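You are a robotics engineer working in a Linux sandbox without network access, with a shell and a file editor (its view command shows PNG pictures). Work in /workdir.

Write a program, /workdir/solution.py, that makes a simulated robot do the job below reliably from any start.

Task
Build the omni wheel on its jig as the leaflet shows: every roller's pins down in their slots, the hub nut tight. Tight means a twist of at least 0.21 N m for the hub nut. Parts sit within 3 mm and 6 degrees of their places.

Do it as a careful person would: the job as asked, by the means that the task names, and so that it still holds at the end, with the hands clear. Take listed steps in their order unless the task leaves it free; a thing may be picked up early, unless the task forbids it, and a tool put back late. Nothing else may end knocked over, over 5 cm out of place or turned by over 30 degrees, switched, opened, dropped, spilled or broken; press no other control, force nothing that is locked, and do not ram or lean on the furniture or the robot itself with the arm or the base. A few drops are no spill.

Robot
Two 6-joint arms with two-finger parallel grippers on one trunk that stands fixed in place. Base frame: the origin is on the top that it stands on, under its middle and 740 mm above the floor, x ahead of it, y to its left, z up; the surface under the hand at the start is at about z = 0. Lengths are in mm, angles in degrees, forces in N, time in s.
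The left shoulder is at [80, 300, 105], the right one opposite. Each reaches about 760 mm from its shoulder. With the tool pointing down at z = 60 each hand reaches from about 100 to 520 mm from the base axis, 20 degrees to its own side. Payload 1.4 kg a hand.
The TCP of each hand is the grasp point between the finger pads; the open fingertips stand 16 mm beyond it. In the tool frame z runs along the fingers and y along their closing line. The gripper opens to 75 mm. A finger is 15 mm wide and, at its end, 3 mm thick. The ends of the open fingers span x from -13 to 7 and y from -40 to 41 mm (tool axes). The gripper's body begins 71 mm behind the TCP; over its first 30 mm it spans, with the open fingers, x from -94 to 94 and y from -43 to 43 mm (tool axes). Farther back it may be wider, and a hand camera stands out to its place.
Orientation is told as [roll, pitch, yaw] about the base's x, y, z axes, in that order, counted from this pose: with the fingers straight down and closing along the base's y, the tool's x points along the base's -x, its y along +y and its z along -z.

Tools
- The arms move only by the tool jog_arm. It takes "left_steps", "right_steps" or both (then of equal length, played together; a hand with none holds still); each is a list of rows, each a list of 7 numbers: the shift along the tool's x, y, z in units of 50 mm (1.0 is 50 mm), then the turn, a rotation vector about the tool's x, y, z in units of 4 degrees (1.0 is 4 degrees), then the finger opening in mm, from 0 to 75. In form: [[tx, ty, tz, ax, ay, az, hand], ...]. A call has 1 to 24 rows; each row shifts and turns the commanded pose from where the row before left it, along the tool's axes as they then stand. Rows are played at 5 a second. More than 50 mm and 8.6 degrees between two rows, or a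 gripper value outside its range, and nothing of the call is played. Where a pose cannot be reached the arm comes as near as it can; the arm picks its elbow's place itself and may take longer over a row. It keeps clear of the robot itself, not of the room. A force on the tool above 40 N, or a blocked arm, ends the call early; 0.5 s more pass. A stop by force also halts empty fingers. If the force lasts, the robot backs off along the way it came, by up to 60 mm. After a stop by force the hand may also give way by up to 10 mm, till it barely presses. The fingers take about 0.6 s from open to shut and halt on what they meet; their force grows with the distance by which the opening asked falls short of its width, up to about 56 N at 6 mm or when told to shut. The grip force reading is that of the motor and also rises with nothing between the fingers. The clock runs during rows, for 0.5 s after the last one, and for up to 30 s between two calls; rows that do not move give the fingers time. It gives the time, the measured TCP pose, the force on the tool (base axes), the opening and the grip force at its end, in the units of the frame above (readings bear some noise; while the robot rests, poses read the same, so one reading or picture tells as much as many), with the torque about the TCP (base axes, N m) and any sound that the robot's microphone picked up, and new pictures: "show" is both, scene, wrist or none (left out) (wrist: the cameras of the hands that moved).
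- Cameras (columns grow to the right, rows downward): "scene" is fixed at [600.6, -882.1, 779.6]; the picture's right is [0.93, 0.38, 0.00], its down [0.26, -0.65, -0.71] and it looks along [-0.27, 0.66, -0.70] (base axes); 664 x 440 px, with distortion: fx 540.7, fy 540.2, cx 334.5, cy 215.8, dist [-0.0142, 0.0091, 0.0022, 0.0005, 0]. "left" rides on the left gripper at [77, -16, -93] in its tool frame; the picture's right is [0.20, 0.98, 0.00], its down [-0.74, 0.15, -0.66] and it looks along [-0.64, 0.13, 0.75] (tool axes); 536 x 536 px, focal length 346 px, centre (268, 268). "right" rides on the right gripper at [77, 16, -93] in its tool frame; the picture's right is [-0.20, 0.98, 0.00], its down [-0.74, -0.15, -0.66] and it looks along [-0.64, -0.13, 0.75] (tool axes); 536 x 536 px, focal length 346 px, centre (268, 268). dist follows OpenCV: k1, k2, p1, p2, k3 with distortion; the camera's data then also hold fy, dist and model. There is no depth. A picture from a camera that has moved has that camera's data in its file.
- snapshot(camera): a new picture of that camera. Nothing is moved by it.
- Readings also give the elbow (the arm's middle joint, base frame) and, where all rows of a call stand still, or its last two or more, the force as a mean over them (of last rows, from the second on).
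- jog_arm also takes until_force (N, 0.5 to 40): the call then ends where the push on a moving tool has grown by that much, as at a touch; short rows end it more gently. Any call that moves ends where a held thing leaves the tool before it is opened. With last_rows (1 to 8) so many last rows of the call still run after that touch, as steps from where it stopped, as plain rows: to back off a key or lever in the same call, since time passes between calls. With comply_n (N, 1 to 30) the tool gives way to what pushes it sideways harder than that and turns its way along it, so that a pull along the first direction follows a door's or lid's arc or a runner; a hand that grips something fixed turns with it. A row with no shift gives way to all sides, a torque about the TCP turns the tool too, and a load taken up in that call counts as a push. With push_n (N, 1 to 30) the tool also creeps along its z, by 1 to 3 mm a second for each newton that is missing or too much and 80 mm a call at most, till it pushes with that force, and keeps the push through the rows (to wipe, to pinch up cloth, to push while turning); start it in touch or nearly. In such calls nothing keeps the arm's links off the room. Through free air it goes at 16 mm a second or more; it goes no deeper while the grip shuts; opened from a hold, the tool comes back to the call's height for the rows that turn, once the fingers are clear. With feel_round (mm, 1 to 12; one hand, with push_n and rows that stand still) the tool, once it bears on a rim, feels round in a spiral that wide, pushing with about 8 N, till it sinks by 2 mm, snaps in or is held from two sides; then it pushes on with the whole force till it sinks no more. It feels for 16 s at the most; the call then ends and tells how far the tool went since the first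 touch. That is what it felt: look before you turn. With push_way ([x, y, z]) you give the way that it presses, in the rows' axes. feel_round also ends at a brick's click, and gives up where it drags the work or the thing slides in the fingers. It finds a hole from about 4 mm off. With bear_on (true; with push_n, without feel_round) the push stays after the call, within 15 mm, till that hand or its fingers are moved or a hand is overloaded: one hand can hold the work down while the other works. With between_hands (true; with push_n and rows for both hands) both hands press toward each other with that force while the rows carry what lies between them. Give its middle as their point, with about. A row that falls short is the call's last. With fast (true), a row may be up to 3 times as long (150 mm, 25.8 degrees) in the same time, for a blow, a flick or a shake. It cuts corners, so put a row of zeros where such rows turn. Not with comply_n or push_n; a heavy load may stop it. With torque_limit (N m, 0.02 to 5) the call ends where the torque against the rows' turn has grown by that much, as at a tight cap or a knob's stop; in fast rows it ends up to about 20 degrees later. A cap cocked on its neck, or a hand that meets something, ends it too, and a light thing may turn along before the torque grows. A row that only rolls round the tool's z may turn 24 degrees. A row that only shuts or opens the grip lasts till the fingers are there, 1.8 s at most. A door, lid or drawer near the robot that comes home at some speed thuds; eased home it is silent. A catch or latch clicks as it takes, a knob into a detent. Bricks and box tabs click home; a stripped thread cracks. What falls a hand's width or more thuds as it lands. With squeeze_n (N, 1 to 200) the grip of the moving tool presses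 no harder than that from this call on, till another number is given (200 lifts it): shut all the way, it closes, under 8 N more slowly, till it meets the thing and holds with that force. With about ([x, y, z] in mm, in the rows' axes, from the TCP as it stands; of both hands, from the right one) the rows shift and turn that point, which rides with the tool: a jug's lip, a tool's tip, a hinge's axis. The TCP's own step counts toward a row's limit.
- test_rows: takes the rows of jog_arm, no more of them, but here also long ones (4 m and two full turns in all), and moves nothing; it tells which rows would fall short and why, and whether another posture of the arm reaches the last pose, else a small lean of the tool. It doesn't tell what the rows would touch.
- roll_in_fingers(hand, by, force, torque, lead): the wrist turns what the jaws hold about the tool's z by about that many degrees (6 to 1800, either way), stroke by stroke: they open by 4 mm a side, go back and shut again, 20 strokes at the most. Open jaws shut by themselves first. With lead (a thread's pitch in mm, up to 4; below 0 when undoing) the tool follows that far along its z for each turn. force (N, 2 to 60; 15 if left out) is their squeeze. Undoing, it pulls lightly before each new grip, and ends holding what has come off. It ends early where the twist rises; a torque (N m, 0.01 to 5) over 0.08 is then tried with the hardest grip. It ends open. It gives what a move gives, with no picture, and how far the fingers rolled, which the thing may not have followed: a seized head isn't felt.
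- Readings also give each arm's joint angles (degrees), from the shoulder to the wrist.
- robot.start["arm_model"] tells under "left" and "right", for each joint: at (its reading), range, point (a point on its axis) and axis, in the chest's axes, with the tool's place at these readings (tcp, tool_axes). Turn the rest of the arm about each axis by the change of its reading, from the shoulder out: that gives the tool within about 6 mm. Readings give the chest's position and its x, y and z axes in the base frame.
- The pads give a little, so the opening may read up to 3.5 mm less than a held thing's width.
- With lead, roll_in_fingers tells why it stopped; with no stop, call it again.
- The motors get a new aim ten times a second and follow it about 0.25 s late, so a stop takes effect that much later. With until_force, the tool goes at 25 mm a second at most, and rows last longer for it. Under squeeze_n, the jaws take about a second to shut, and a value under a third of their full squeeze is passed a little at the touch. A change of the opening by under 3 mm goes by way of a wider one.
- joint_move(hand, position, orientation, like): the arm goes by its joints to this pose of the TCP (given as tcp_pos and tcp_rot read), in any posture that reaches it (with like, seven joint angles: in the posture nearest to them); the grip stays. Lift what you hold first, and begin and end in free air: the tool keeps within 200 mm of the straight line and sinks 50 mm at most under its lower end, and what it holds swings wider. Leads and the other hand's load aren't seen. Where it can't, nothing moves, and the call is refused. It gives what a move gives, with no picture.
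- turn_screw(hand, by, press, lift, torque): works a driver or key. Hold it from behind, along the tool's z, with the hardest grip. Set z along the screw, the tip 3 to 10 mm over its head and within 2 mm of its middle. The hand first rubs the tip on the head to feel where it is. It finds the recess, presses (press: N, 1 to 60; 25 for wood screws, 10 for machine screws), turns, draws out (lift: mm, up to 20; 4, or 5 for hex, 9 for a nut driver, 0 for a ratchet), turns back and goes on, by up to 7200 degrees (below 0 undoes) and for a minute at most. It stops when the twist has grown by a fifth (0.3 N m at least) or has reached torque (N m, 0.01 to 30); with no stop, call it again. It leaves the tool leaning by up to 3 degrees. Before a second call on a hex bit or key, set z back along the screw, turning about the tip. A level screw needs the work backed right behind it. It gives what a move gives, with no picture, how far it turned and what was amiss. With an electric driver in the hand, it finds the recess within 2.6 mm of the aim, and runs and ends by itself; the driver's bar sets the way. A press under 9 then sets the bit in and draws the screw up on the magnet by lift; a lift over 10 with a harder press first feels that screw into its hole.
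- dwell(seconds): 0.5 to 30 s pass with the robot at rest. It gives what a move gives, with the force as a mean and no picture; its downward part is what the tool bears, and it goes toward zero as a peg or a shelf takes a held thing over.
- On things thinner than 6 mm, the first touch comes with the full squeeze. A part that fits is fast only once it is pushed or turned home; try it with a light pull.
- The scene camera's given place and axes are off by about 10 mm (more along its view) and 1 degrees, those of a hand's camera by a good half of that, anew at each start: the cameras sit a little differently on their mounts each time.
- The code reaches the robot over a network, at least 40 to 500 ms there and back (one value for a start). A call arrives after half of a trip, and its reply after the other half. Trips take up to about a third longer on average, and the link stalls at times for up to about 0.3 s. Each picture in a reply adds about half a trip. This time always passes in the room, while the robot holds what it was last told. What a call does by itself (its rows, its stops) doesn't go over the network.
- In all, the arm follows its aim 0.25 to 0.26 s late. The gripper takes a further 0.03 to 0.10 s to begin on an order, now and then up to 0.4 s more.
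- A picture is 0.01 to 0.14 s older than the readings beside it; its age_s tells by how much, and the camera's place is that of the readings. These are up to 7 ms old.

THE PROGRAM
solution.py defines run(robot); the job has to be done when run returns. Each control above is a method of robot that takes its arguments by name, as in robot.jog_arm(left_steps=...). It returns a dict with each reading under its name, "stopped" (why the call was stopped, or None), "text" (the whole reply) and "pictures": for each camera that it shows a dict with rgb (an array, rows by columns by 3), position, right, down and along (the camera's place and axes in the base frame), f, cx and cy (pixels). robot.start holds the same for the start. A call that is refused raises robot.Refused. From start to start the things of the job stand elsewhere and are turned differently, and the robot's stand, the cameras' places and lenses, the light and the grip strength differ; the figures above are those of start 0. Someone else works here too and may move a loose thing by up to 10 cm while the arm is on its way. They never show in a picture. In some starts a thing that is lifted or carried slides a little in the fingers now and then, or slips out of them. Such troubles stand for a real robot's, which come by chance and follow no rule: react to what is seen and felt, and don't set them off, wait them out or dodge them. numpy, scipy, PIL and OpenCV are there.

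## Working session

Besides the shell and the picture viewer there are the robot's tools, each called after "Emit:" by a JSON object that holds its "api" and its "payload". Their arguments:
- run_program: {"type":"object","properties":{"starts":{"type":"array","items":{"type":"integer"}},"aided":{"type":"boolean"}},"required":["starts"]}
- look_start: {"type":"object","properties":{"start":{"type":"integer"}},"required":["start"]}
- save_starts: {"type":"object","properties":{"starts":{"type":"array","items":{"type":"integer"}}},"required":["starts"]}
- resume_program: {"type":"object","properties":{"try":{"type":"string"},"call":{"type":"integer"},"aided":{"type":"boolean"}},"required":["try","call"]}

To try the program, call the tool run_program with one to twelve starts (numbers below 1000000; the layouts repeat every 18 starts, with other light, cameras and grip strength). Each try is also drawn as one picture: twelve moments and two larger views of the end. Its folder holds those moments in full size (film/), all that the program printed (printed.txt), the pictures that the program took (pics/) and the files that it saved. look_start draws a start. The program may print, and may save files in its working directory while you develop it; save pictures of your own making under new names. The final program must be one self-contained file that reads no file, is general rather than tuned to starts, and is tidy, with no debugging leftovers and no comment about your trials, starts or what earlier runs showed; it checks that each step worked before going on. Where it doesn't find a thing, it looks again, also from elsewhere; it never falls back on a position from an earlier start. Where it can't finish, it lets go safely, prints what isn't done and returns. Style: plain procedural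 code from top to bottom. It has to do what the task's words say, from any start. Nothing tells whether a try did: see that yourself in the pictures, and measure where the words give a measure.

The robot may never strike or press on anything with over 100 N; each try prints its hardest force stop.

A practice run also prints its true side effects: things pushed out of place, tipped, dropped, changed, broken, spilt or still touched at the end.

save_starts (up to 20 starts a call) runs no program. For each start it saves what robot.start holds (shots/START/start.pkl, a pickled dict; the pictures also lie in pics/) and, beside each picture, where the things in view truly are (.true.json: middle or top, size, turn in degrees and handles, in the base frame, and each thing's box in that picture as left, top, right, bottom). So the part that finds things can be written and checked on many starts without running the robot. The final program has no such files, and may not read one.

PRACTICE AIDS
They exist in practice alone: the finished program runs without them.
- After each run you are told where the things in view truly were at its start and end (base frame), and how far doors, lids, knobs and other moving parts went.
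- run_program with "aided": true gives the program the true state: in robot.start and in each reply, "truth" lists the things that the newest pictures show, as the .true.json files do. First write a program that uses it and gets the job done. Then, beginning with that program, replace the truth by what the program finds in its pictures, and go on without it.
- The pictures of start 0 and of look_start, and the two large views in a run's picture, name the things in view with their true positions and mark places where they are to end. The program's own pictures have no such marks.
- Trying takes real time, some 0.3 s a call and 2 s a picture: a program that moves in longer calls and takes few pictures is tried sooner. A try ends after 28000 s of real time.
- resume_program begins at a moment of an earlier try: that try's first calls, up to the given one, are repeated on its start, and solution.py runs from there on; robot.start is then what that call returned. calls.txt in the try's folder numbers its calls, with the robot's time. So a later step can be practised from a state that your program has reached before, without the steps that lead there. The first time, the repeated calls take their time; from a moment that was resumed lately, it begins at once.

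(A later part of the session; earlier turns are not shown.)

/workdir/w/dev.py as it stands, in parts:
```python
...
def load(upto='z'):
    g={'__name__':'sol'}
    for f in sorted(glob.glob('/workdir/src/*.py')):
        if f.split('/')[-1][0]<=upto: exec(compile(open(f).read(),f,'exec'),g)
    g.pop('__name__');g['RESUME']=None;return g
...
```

View /workdir/w/a.png

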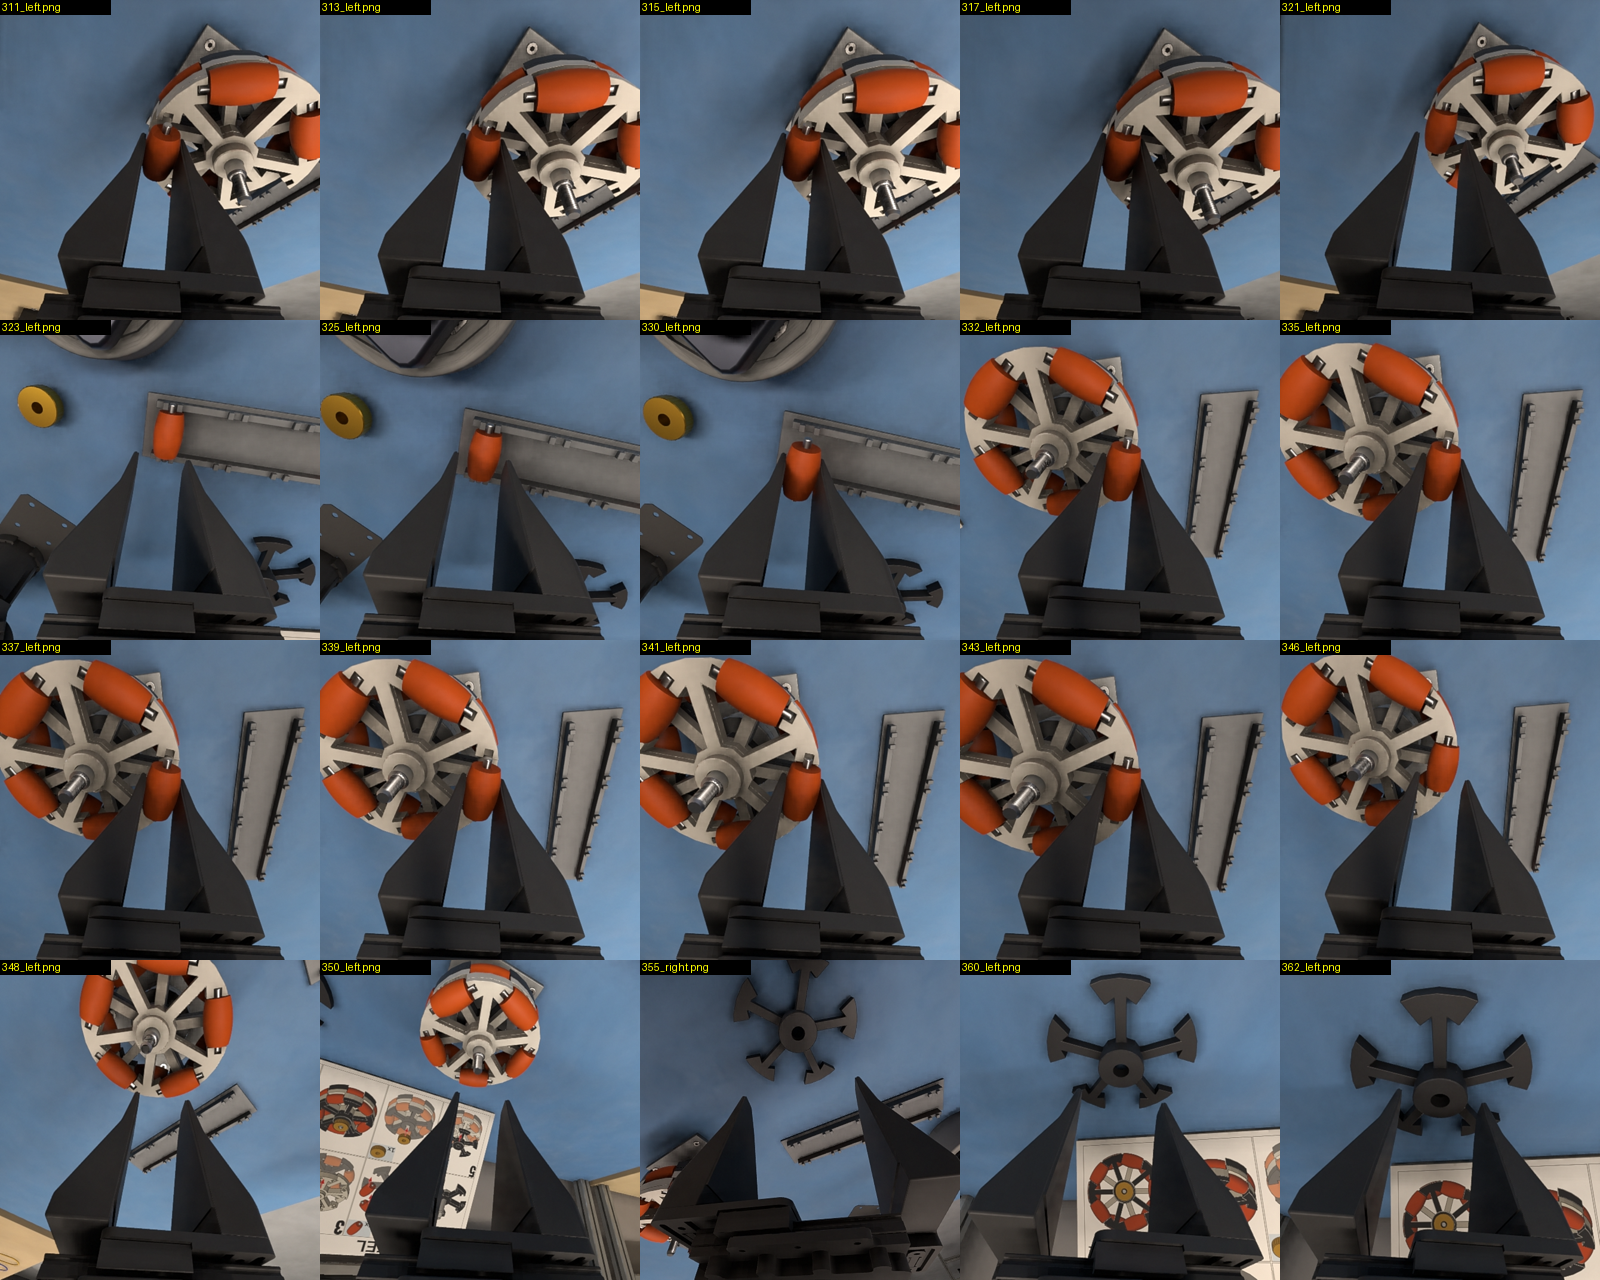

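View /workdir/w/b.png

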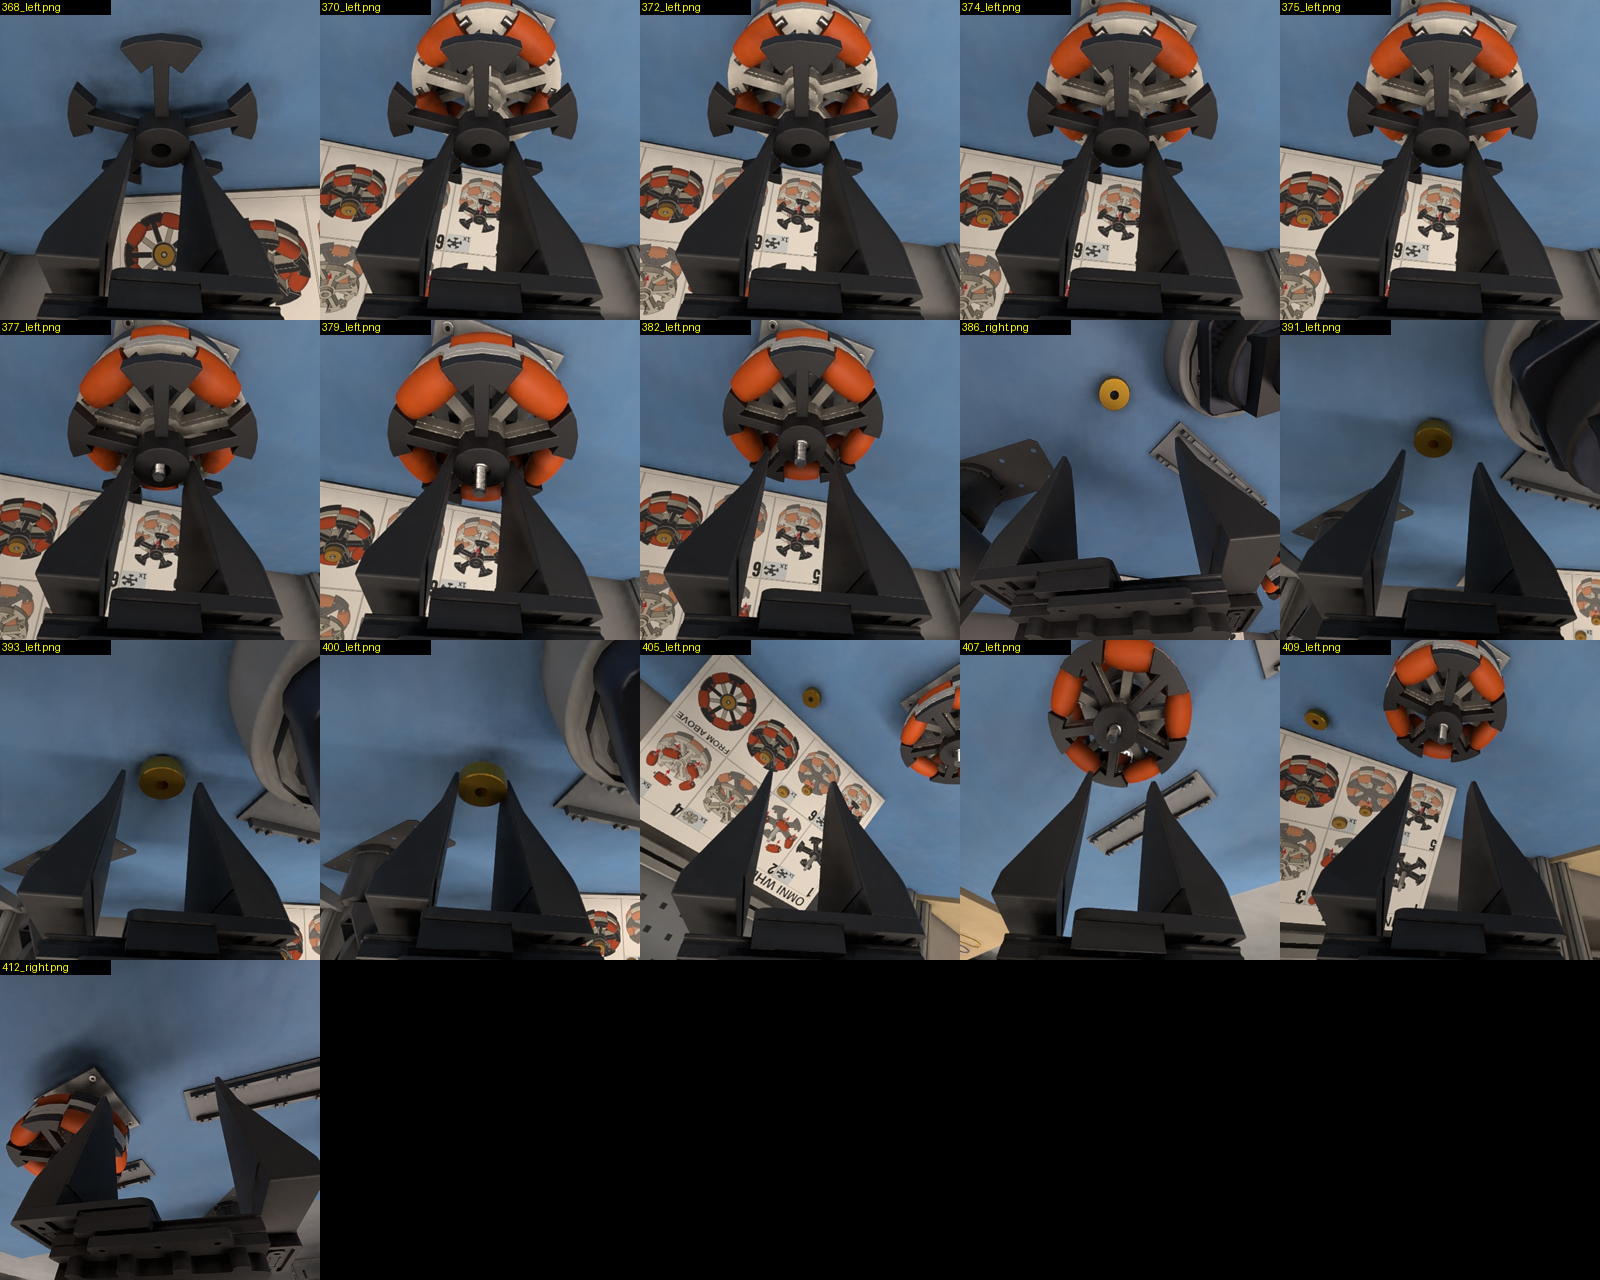

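```bash
cd /workdir; python3 - <<'E'
import glob,os
from PIL import Image,ImageDraw
fs=[f for f in sorted(glob.glob('runs/048_start295/pics/*.png')) if int(os.path.basename(f)[:3])>412]
print([os.path.basename(f) for f in fs])
def sheet(fs,name):
    W=320;cols=5;rows=(len(fs)+cols-1)//cols
    S=Image.new('RGB',(W*cols,W*rows))
    for i,f in enumerate(fs):
        im=Image.open(f).convert('RGB');im.thumbnail((W,W));d=ImageDraw.Draw(im);d.rectangle((0,0,110,14),fill='black');d.text((2,1),os.path.basename(f),fill='yellow')
        S.paste(im,((i%cols)*W,(i//cols)*W))
    S.save(name)
sheet(fs[:20],'w/a.png');sheet(fs[20:],'w/b.png')
E
cat runs/048_start295/pics/443_left.json; ls runs/048_start295 runs/048_start295/film; wc -l runs/048_start295/calls.txt; sed -n 420,540p runs/048_start295/calls.txt | cut -c1-200 | paste - - - 
```

```text
['415_scene.png', '418_right.png', '423_left.png', '425_left.png', '434_left.png', '436_left.png', '438_left.png', '440_left.png', '443_left.png', '447_left.png', '449_left.png', '451_left.png', '455_right.png', '457_scene.png', '459_right.png', '462_left.png', '464_left.png', '466_left.png', '472_left.png', '474_left.png', '476_left.png', '479_left.png', '483_left.png', '487_left.png', '489_left.png', '491_left.png', '493_left.png', '495_left.png', '498_left.png', '501_left.png', '506_left.png', '508_left.png', '510_left.png', '511_left.png', '517_left.png', '521_left.png', '523_left.png', '525_left.png']
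{"position": [242.1, -50.9, 113.3], "right": [0.8105, 0.5851, -0.0269], "down": [0.3368, -0.4278, 0.8388], "along": [0.4793, -0.689, -0.5438], "f": 345.6, "cx": 268.0, "cy": 268.0, "age_s": 0.114}runs/048_start295:
calls.txt
film
film.png
pics
printed.txt
solution.py

runs/048_start295/film:
00_0s.png
01_49s.png
02_89s.png
03_136s.png
04_192s.png
05_271s.png
06_339s.png
07_477s.png
08_656s.png
09_852s.png
10_913s.png
11_1020s.png
477 runs/048_start295/calls.txt
420 892.7 s jog_arm	421 894.6 s jog_arm	422 896.5 s jog_arm
423 898.6 s jog_arm	424 900.7 s jog_arm	425 901.1 s snapshot
426 904.9 s jog_arm	427 905.3 s snapshot	428 909.0 s jog_arm
429 909.4 s snapshot	430 913.1 s jog_arm	431 913.5 s snapshot
432 917.0 s jog_arm	433 921.4 s jog_arm	434 923.3 s jog_arm
435 923.7 s snapshot	436 927.3 s jog_arm	437 929.0 s jog_arm
438 931.2 s jog_arm	439 931.6 s snapshot	440 936.1 s jog_arm
441 936.5 s snapshot	442 941.7 s jog_arm	443 942.1 s snapshot
444 946.2 s jog_arm	445 946.5 s snapshot	446 951.8 s jog_arm
447 952.2 s snapshot	448 959.0 s jog_arm	449 960.3 s jog_arm
450 960.7 s snapshot	451 963.5 s jog_arm	452 963.9 s snapshot
453 966.0 s jog_arm	454 967.9 s jog_arm	455 970.2 s jog_arm
456 972.3 s jog_arm	457 972.7 s snapshot	458 976.7 s jog_arm
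459 977.0 s snapshot	460 980.4 s jog_arm	461 980.8 s snapshot
462 982.4 s snapshot	463 985.4 s jog_arm	464 989.3 s jog_arm
465 991.1 s jog_arm	466 993.0 s jog_arm	467 995.0 s jog_arm
468 995.3 s snapshot	469 998.7 s jog_arm	470 1000.4 s jog_arm
471 1002.7 s jog_arm	472 1003.1 s snapshot	473 1008.3 s jog_arm
474 1008.7 s snapshot	475 1013.9 s jog_arm	476 1014.3 s snapshot
477 1019.4 s jog_arm		
```

View /workdir/w/a.png

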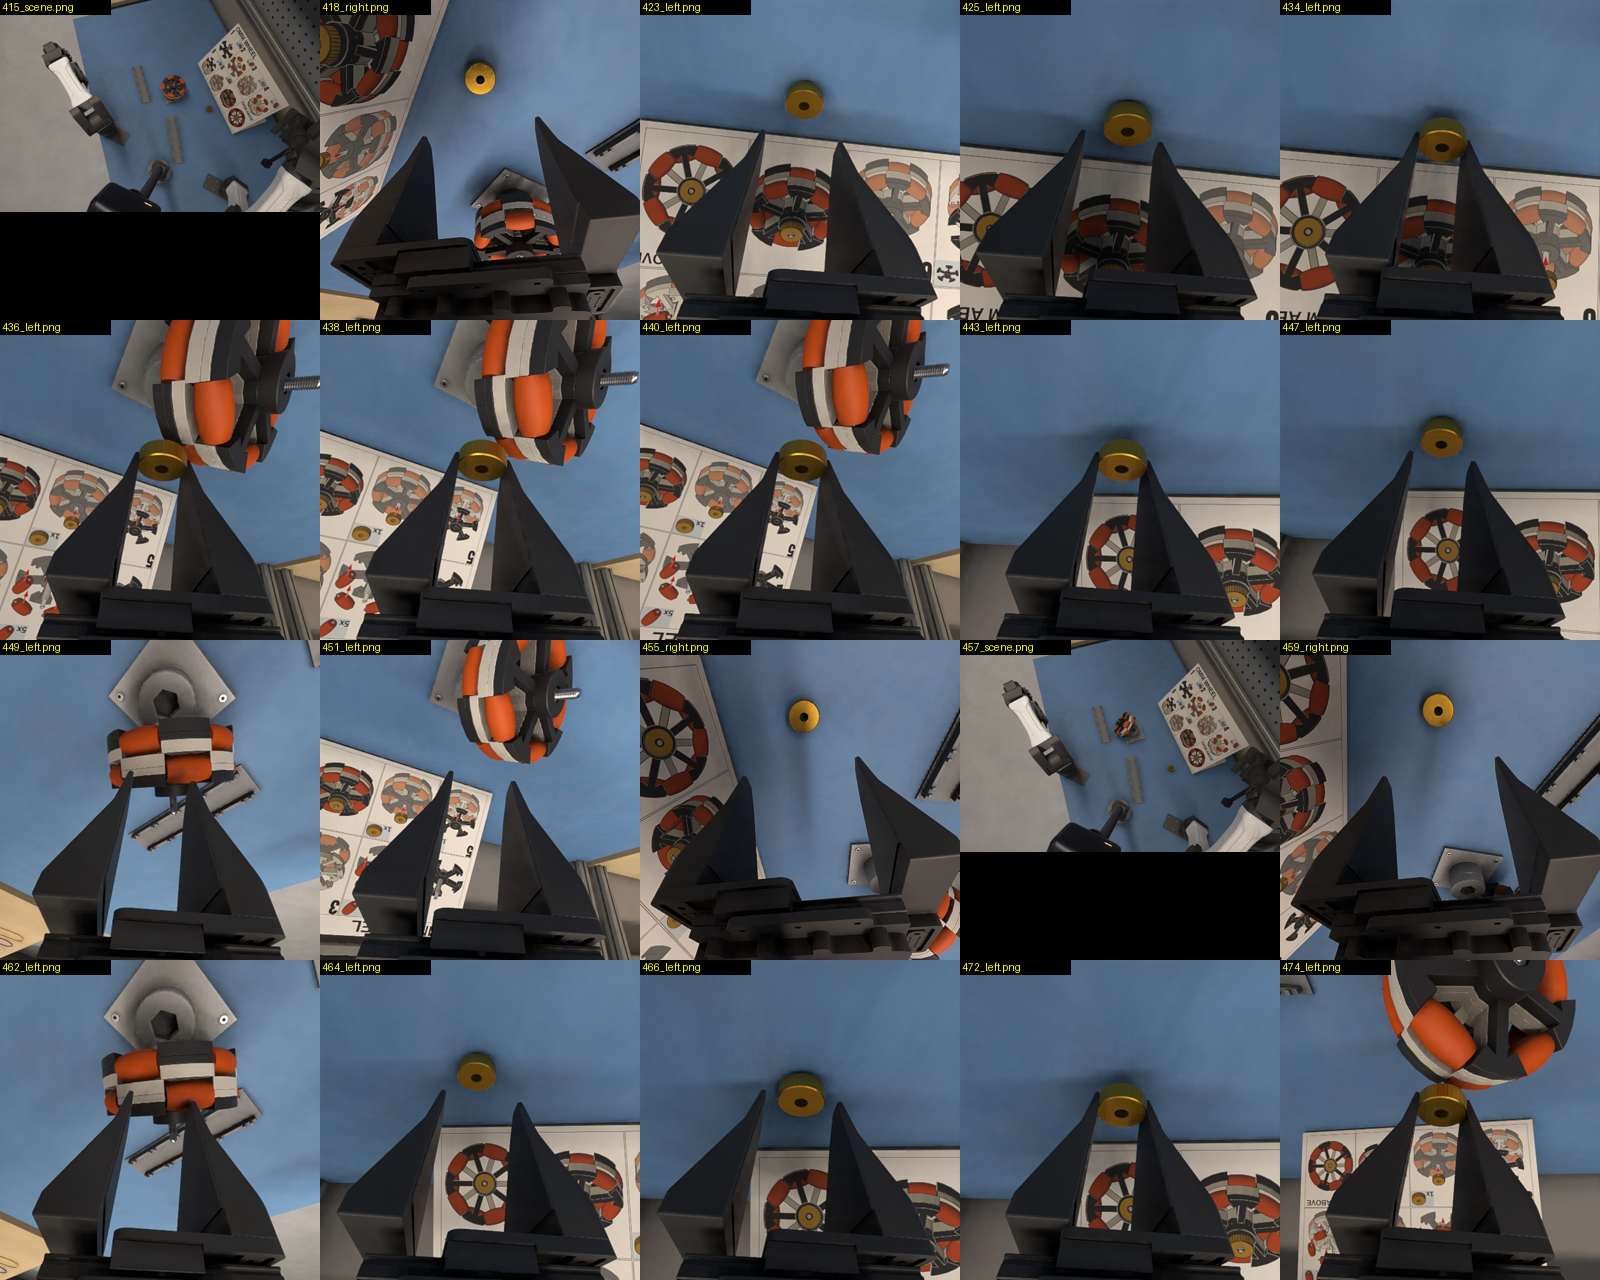

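View /workdir/w/b.png

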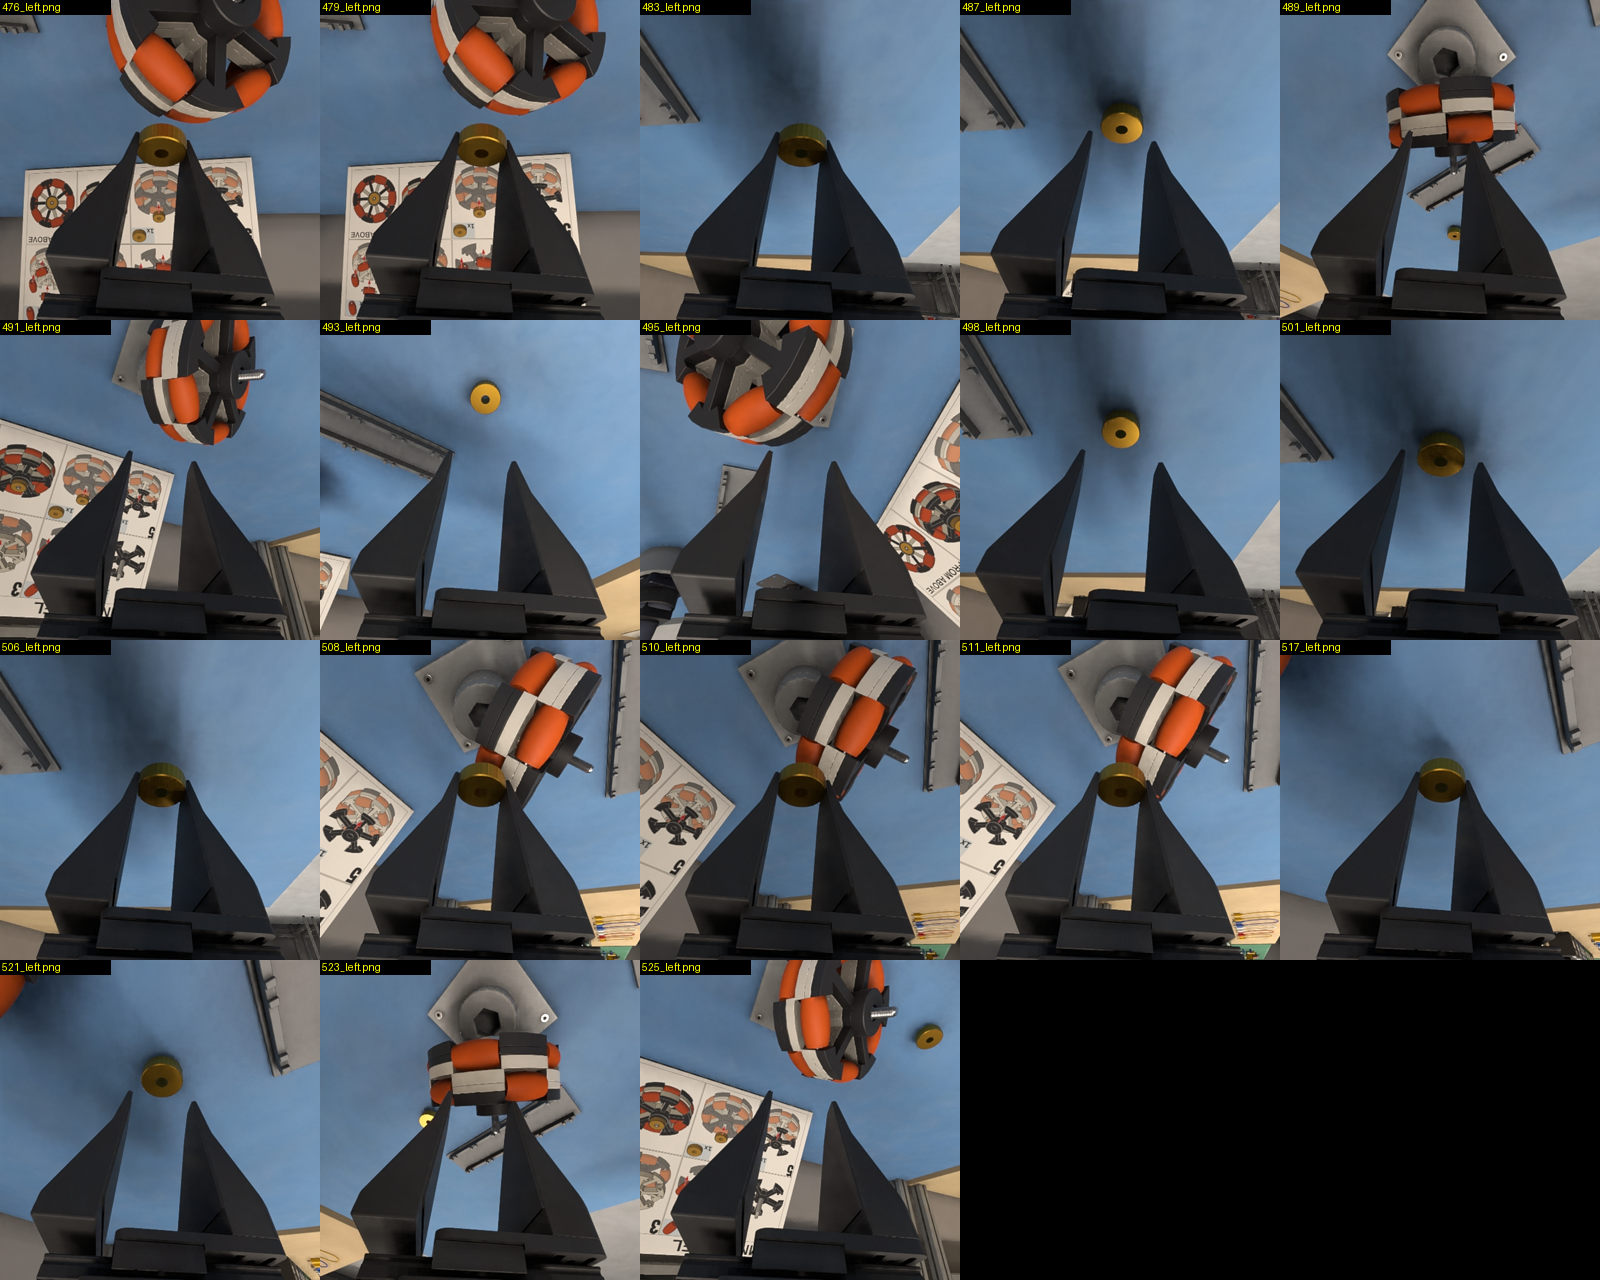

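```bash
cd /workdir; python3 - <<'E'
import json,glob,os,numpy as np
for f in sorted(glob.glob('runs/048_start295/pics/*.json')):
    n=int(os.path.basename(f)[:3])
    if not 391<=n<=443: continue
    c=json.load(open(f))
    if 'scene' in f: continue
    s=-1 if 'left' in f else 1
    C=np.array([[ -s*0.20,0.98,0],[-0.74,-s*0.15,-0.66],[-0.64,-s*0.13,0.75]]).T
    W=np.array([c['right'],c['down'],c['along']]).T
    R=W@np.linalg.inv(C)
    tcp=np.array(c['position'])-R@np.array([77,s*16,-93])
    print(os.path.basename(f),'cam',np.round(c['position']),'tcp',np.round(tcp),'z',np.round(R[:,2],2),'x',np.round(R[:,0],2))
E
sed -n 355,385p runs/048_start295/calls.txt | paste - - -
python3 - <<'E'
from PIL import Image
fs=['400_left','405_left','415_scene','418_right','434_left','436_left']
S=Image.new('RGB',(536*3,536*2))
for i,f in enumerate(fs):
    im=Image.open(f'/workdir/runs/048_start295/pics/{f}.png').convert('RGB');im.thumbnail((536,536));S.paste(im,((i%3)*536,(i//3)*536))
S.save('/workdir/w/a.png')
E
grep -n "^def " src/d_move.py src/f_plan.py src/g_job.py src/b_space.py
```

```text
391_left.json cam [-58. -28. 146.] tcp [ 12. -91.  68.] z [ 0.13 -0.11 -0.99] x [-0.58  0.8  -0.16]
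393_left.json cam [-55. -40. 116.] tcp [  16. -102.   37.] z [ 0.13 -0.11 -0.99] x [-0.59  0.8  -0.16]
400_left.json cam [-54. -42. 125.] tcp [  18. -103.   47.] z [ 0.15 -0.1  -0.98] x [-0.58  0.8  -0.16]
405_left.json cam [228.  50. 316.] tcp [322.   6. 251.] z [ 0.19 -0.39 -0.9 ] x [-0.9   0.29 -0.31]
407_left.json cam [349.  62. 255.] tcp [368. 133. 157.] z [ 0.12 -0.08 -0.99] x [-0.31 -0.95  0.04]
409_left.json cam [272. 171. 262.] tcp [364. 129. 194.] z [ 0.24 -0.14 -0.96] x [-0.79  0.56 -0.26]
412_right.json cam [340. -83. 206.] tcp [316.  -5. 115.] z [-0.02  0.03 -1.  ] x [ 0.48 -0.88 -0.03]
418_right.json cam [ 364. -159.  202.] tcp [383. -80. 111.] z [-0.01  0.03 -1.  ] x [-0.06 -1.   -0.02]
423_left.json cam [310. -13. 146.] tcp [384. -82.  77.] z [ 0.18 -0.19 -0.97] x [-0.57  0.78 -0.25]
425_left.json cam [318. -26. 108.] tcp [392. -94.  37.] z [ 0.18 -0.19 -0.97] x [-0.57  0.78 -0.25]
434_left.json cam [320. -25. 113.] tcp [393. -91.  40.] z [ 0.17 -0.16 -0.97] x [-0.58  0.79 -0.22]
436_left.json cam [296. 149. 218.] tcp [385. 112. 141.] z [ 0.18 -0.1  -0.98] x [-0.82  0.54 -0.19]
438_left.json cam [295. 149. 225.] tcp [383. 111. 148.] z [ 0.17 -0.1  -0.98] x [-0.82  0.54 -0.19]
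440_left.json cam [294. 150. 237.] tcp [383. 112. 160.] z [ 0.17 -0.1  -0.98] x [-0.82  0.54 -0.19]
443_left.json cam [242. -51. 113.] tcp [ 300. -134.   45.] z [ 0.14 -0.24 -0.96] x [-0.4   0.88 -0.27]
355 727.9 s jog_arm	356 728.2 s snapshot	357 733.7 s jog_arm
358 735.4 s jog_arm	359 737.7 s jog_arm	360 738.1 s snapshot
361 742.8 s jog_arm	362 743.2 s snapshot	363 748.1 s jog_arm
364 748.5 s snapshot	365 753.3 s jog_arm	366 757.7 s jog_arm
367 758.0 s snapshot	368 764.0 s jog_arm	369 765.3 s jog_arm
370 765.7 s snapshot	371 771.8 s jog_arm	372 773.2 s jog_arm
373 773.6 s snapshot	374 780.0 s jog_arm	375 781.5 s jog_arm
376 787.2 s jog_arm	377 789.3 s jog_arm	378 789.7 s snapshot
379 792.4 s jog_arm	380 792.8 s snapshot	381 795.2 s jog_arm
382 797.1 s jog_arm	383 799.0 s jog_arm	384 800.9 s jog_arm
385 802.8 s jog_arm		
src/d_move.py:9:def read_pose(reply, hand):
src/d_move.py:15:def note(reply):
src/d_move.py:29:def take_aim(reply, hand):
src/d_move.py:34:def free_joints(robot, hand, reply):
src/d_move.py:45:def play(robot, hand, aims, opening=None, **options):
src/d_move.py:71:def glide(robot, hand, corners, opening=None, shake=None, touch=False, **options):
src/d_move.py:96:def along(hand, poses):
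src/d_move.py:102:def straight(hand, goal, step=12):
src/d_move.py:110:def move(robot, hand, goal, opening=None, **options):
src/d_move.py:116:def solve(hand, target, point, joints, tilt_weight=0.05):
src/d_move.py:131:def set_grip(robot, hand, opening, rows=2, **options):
src/d_move.py:135:def travel(robot, hand, goal, opening=None, onward=None):
src/d_move.py:154:def park(robot, hand, clear_of=(), elsewhere=False):
src/f_plan.py:12:def toppled(thing):
src/f_plan.py:16:def holds(thing):
src/f_plan.py:34:def spins(kind):
src/f_plan.py:43:def shun(hand, tool):
src/f_plan.py:49:def shunned(hand, postures):
src/f_plan.py:54:def stations_at(hand, tools, rise):
src/f_plan.py:59:def grip_costs(hand, kind, place, held, rise, opening, but=None, spare=6):
src/f_plan.py:80:def take_costs(hand, thing, but=None):
src/f_plan.py:87:def in_holder(pose):
src/f_plan.py:91:def lies_flat(thing):
src/f_plan.py:95:def grounded(pose):
src/f_plan.py:100:def resting(thing):
src/f_plan.py:112:def upright(pose, up):
src/f_plan.py:120:def put_rise(kind, place):
src/f_plan.py:125:def put_costs(hand, kind, place, held, but=None):
src/f_plan.py:136:def transfer_costs(things, places, but=None):
src/f_plan.py:149:def bare_spots(kind):
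src/f_plan.py:166:def hooks(hand, thing):
src/f_plan.py:184:def plan_pull(thing, short):
src/f_plan.py:214:def plan_strokes(nut):
src/g_job.py:3:def see_loose(view, thing):
src/g_job.py:29:def holding(hand):
src/g_job.py:34:def see_held(view, bare=True):
src/g_job.py:52:def settle_on(robot, hand, target, point, tolerance, rounds=3):
src/g_job.py:61:def let_go(robot, hand, loose=True):
src/g_job.py:72:def approach(robot, hand, thing, tool, opening, back, over):
src/g_job.py:93:def close_in(robot, hand, goal):
src/g_job.py:112:def take(robot, hand, thing, hold):
src/g_job.py:140:def draw_nearer(robot, thing):
src/g_job.py:162:def carry_over(robot, hand, place):
src/g_job.py:175:def set_down(robot, hand, places):
src/g_job.py:197:def put_aside(robot, hand):
src/g_job.py:208:def right_nut(robot, thing):
src/g_job.py:230:def fetch(robot, kind, slots, later=()):
src/g_job.py:283:def measure(robot, hand, slot, bare=True):
src/g_job.py:298:def line_up(robot, hand, slot, height, tolerance):
src/g_job.py:322:def sink(robot, hand, slot, sight, height, limit):
src/g_job.py:338:def descent(hand, kind, slot):
src/g_job.py:349:def mount(robot, hand, slot):
src/g_job.py:375:def fill_layer(robot, layer):
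src/g_job.py:397:def add_part(robot, kind):
src/g_job.py:417:def nut_height(robot, hand, guess):
src/g_job.py:427:def twist(hand, nut):
src/g_job.py:433:def run_down(robot, hand, nut, poses, nearly_down):
src/g_job.py:444:def pull_tight(robot, hand, nut, hold):
src/g_job.py:457:def tighten_nut(robot):
src/g_job.py:512:def set_up(robot):
src/g_job.py:530:def add_layer(robot, layer, plate):
src/g_job.py:541:def build(robot):
src/g_job.py:551:def withdraw(robot, hand):
src/g_job.py:564:def run(robot):
src/b_space.py:3:def solid(pose, half, is_round=False, pad=0.0):
src/b_space.py:8:def post(pose, radius, z0, z1):
src/b_space.py:12:def roller_solid(pose):
src/b_space.py:16:def star_solids(pose, z0, z1):
src/b_space.py:25:def loose_solids(kind, pose):
src/b_space.py:35:def wheel_solids():
src/b_space.py:49:def seat(layer, k):
src/b_space.py:55:def leaflet_solids():
src/b_space.py:63:def room_solids():
src/b_space.py:71:def arm_solids(hand, posture):
src/b_space.py:77:def standing_solids(but=None):
src/b_space.py:89:def obstacles(hand):
src/b_space.py:94:def arm_spheres(hand, posture):
src/b_space.py:107:def finger_points(opening):
src/b_space.py:115:def load_points(hand):
src/b_space.py:129:def distances(centres, radii, solids):
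src/b_space.py:147:def gaps(hand, postures, opening, solids, loaded=False):
src/b_space.py:154:def way_is_free(hand, corners, opening, solids, margin):
src/b_space.py:168:def raised(hand, posture, height):
src/b_space.py:174:def effort(change):
src/b_space.py:179:def search_way(hand, goal, opening, solids):
src/b_space.py:205:def find_way(hand, goal, opening):
```

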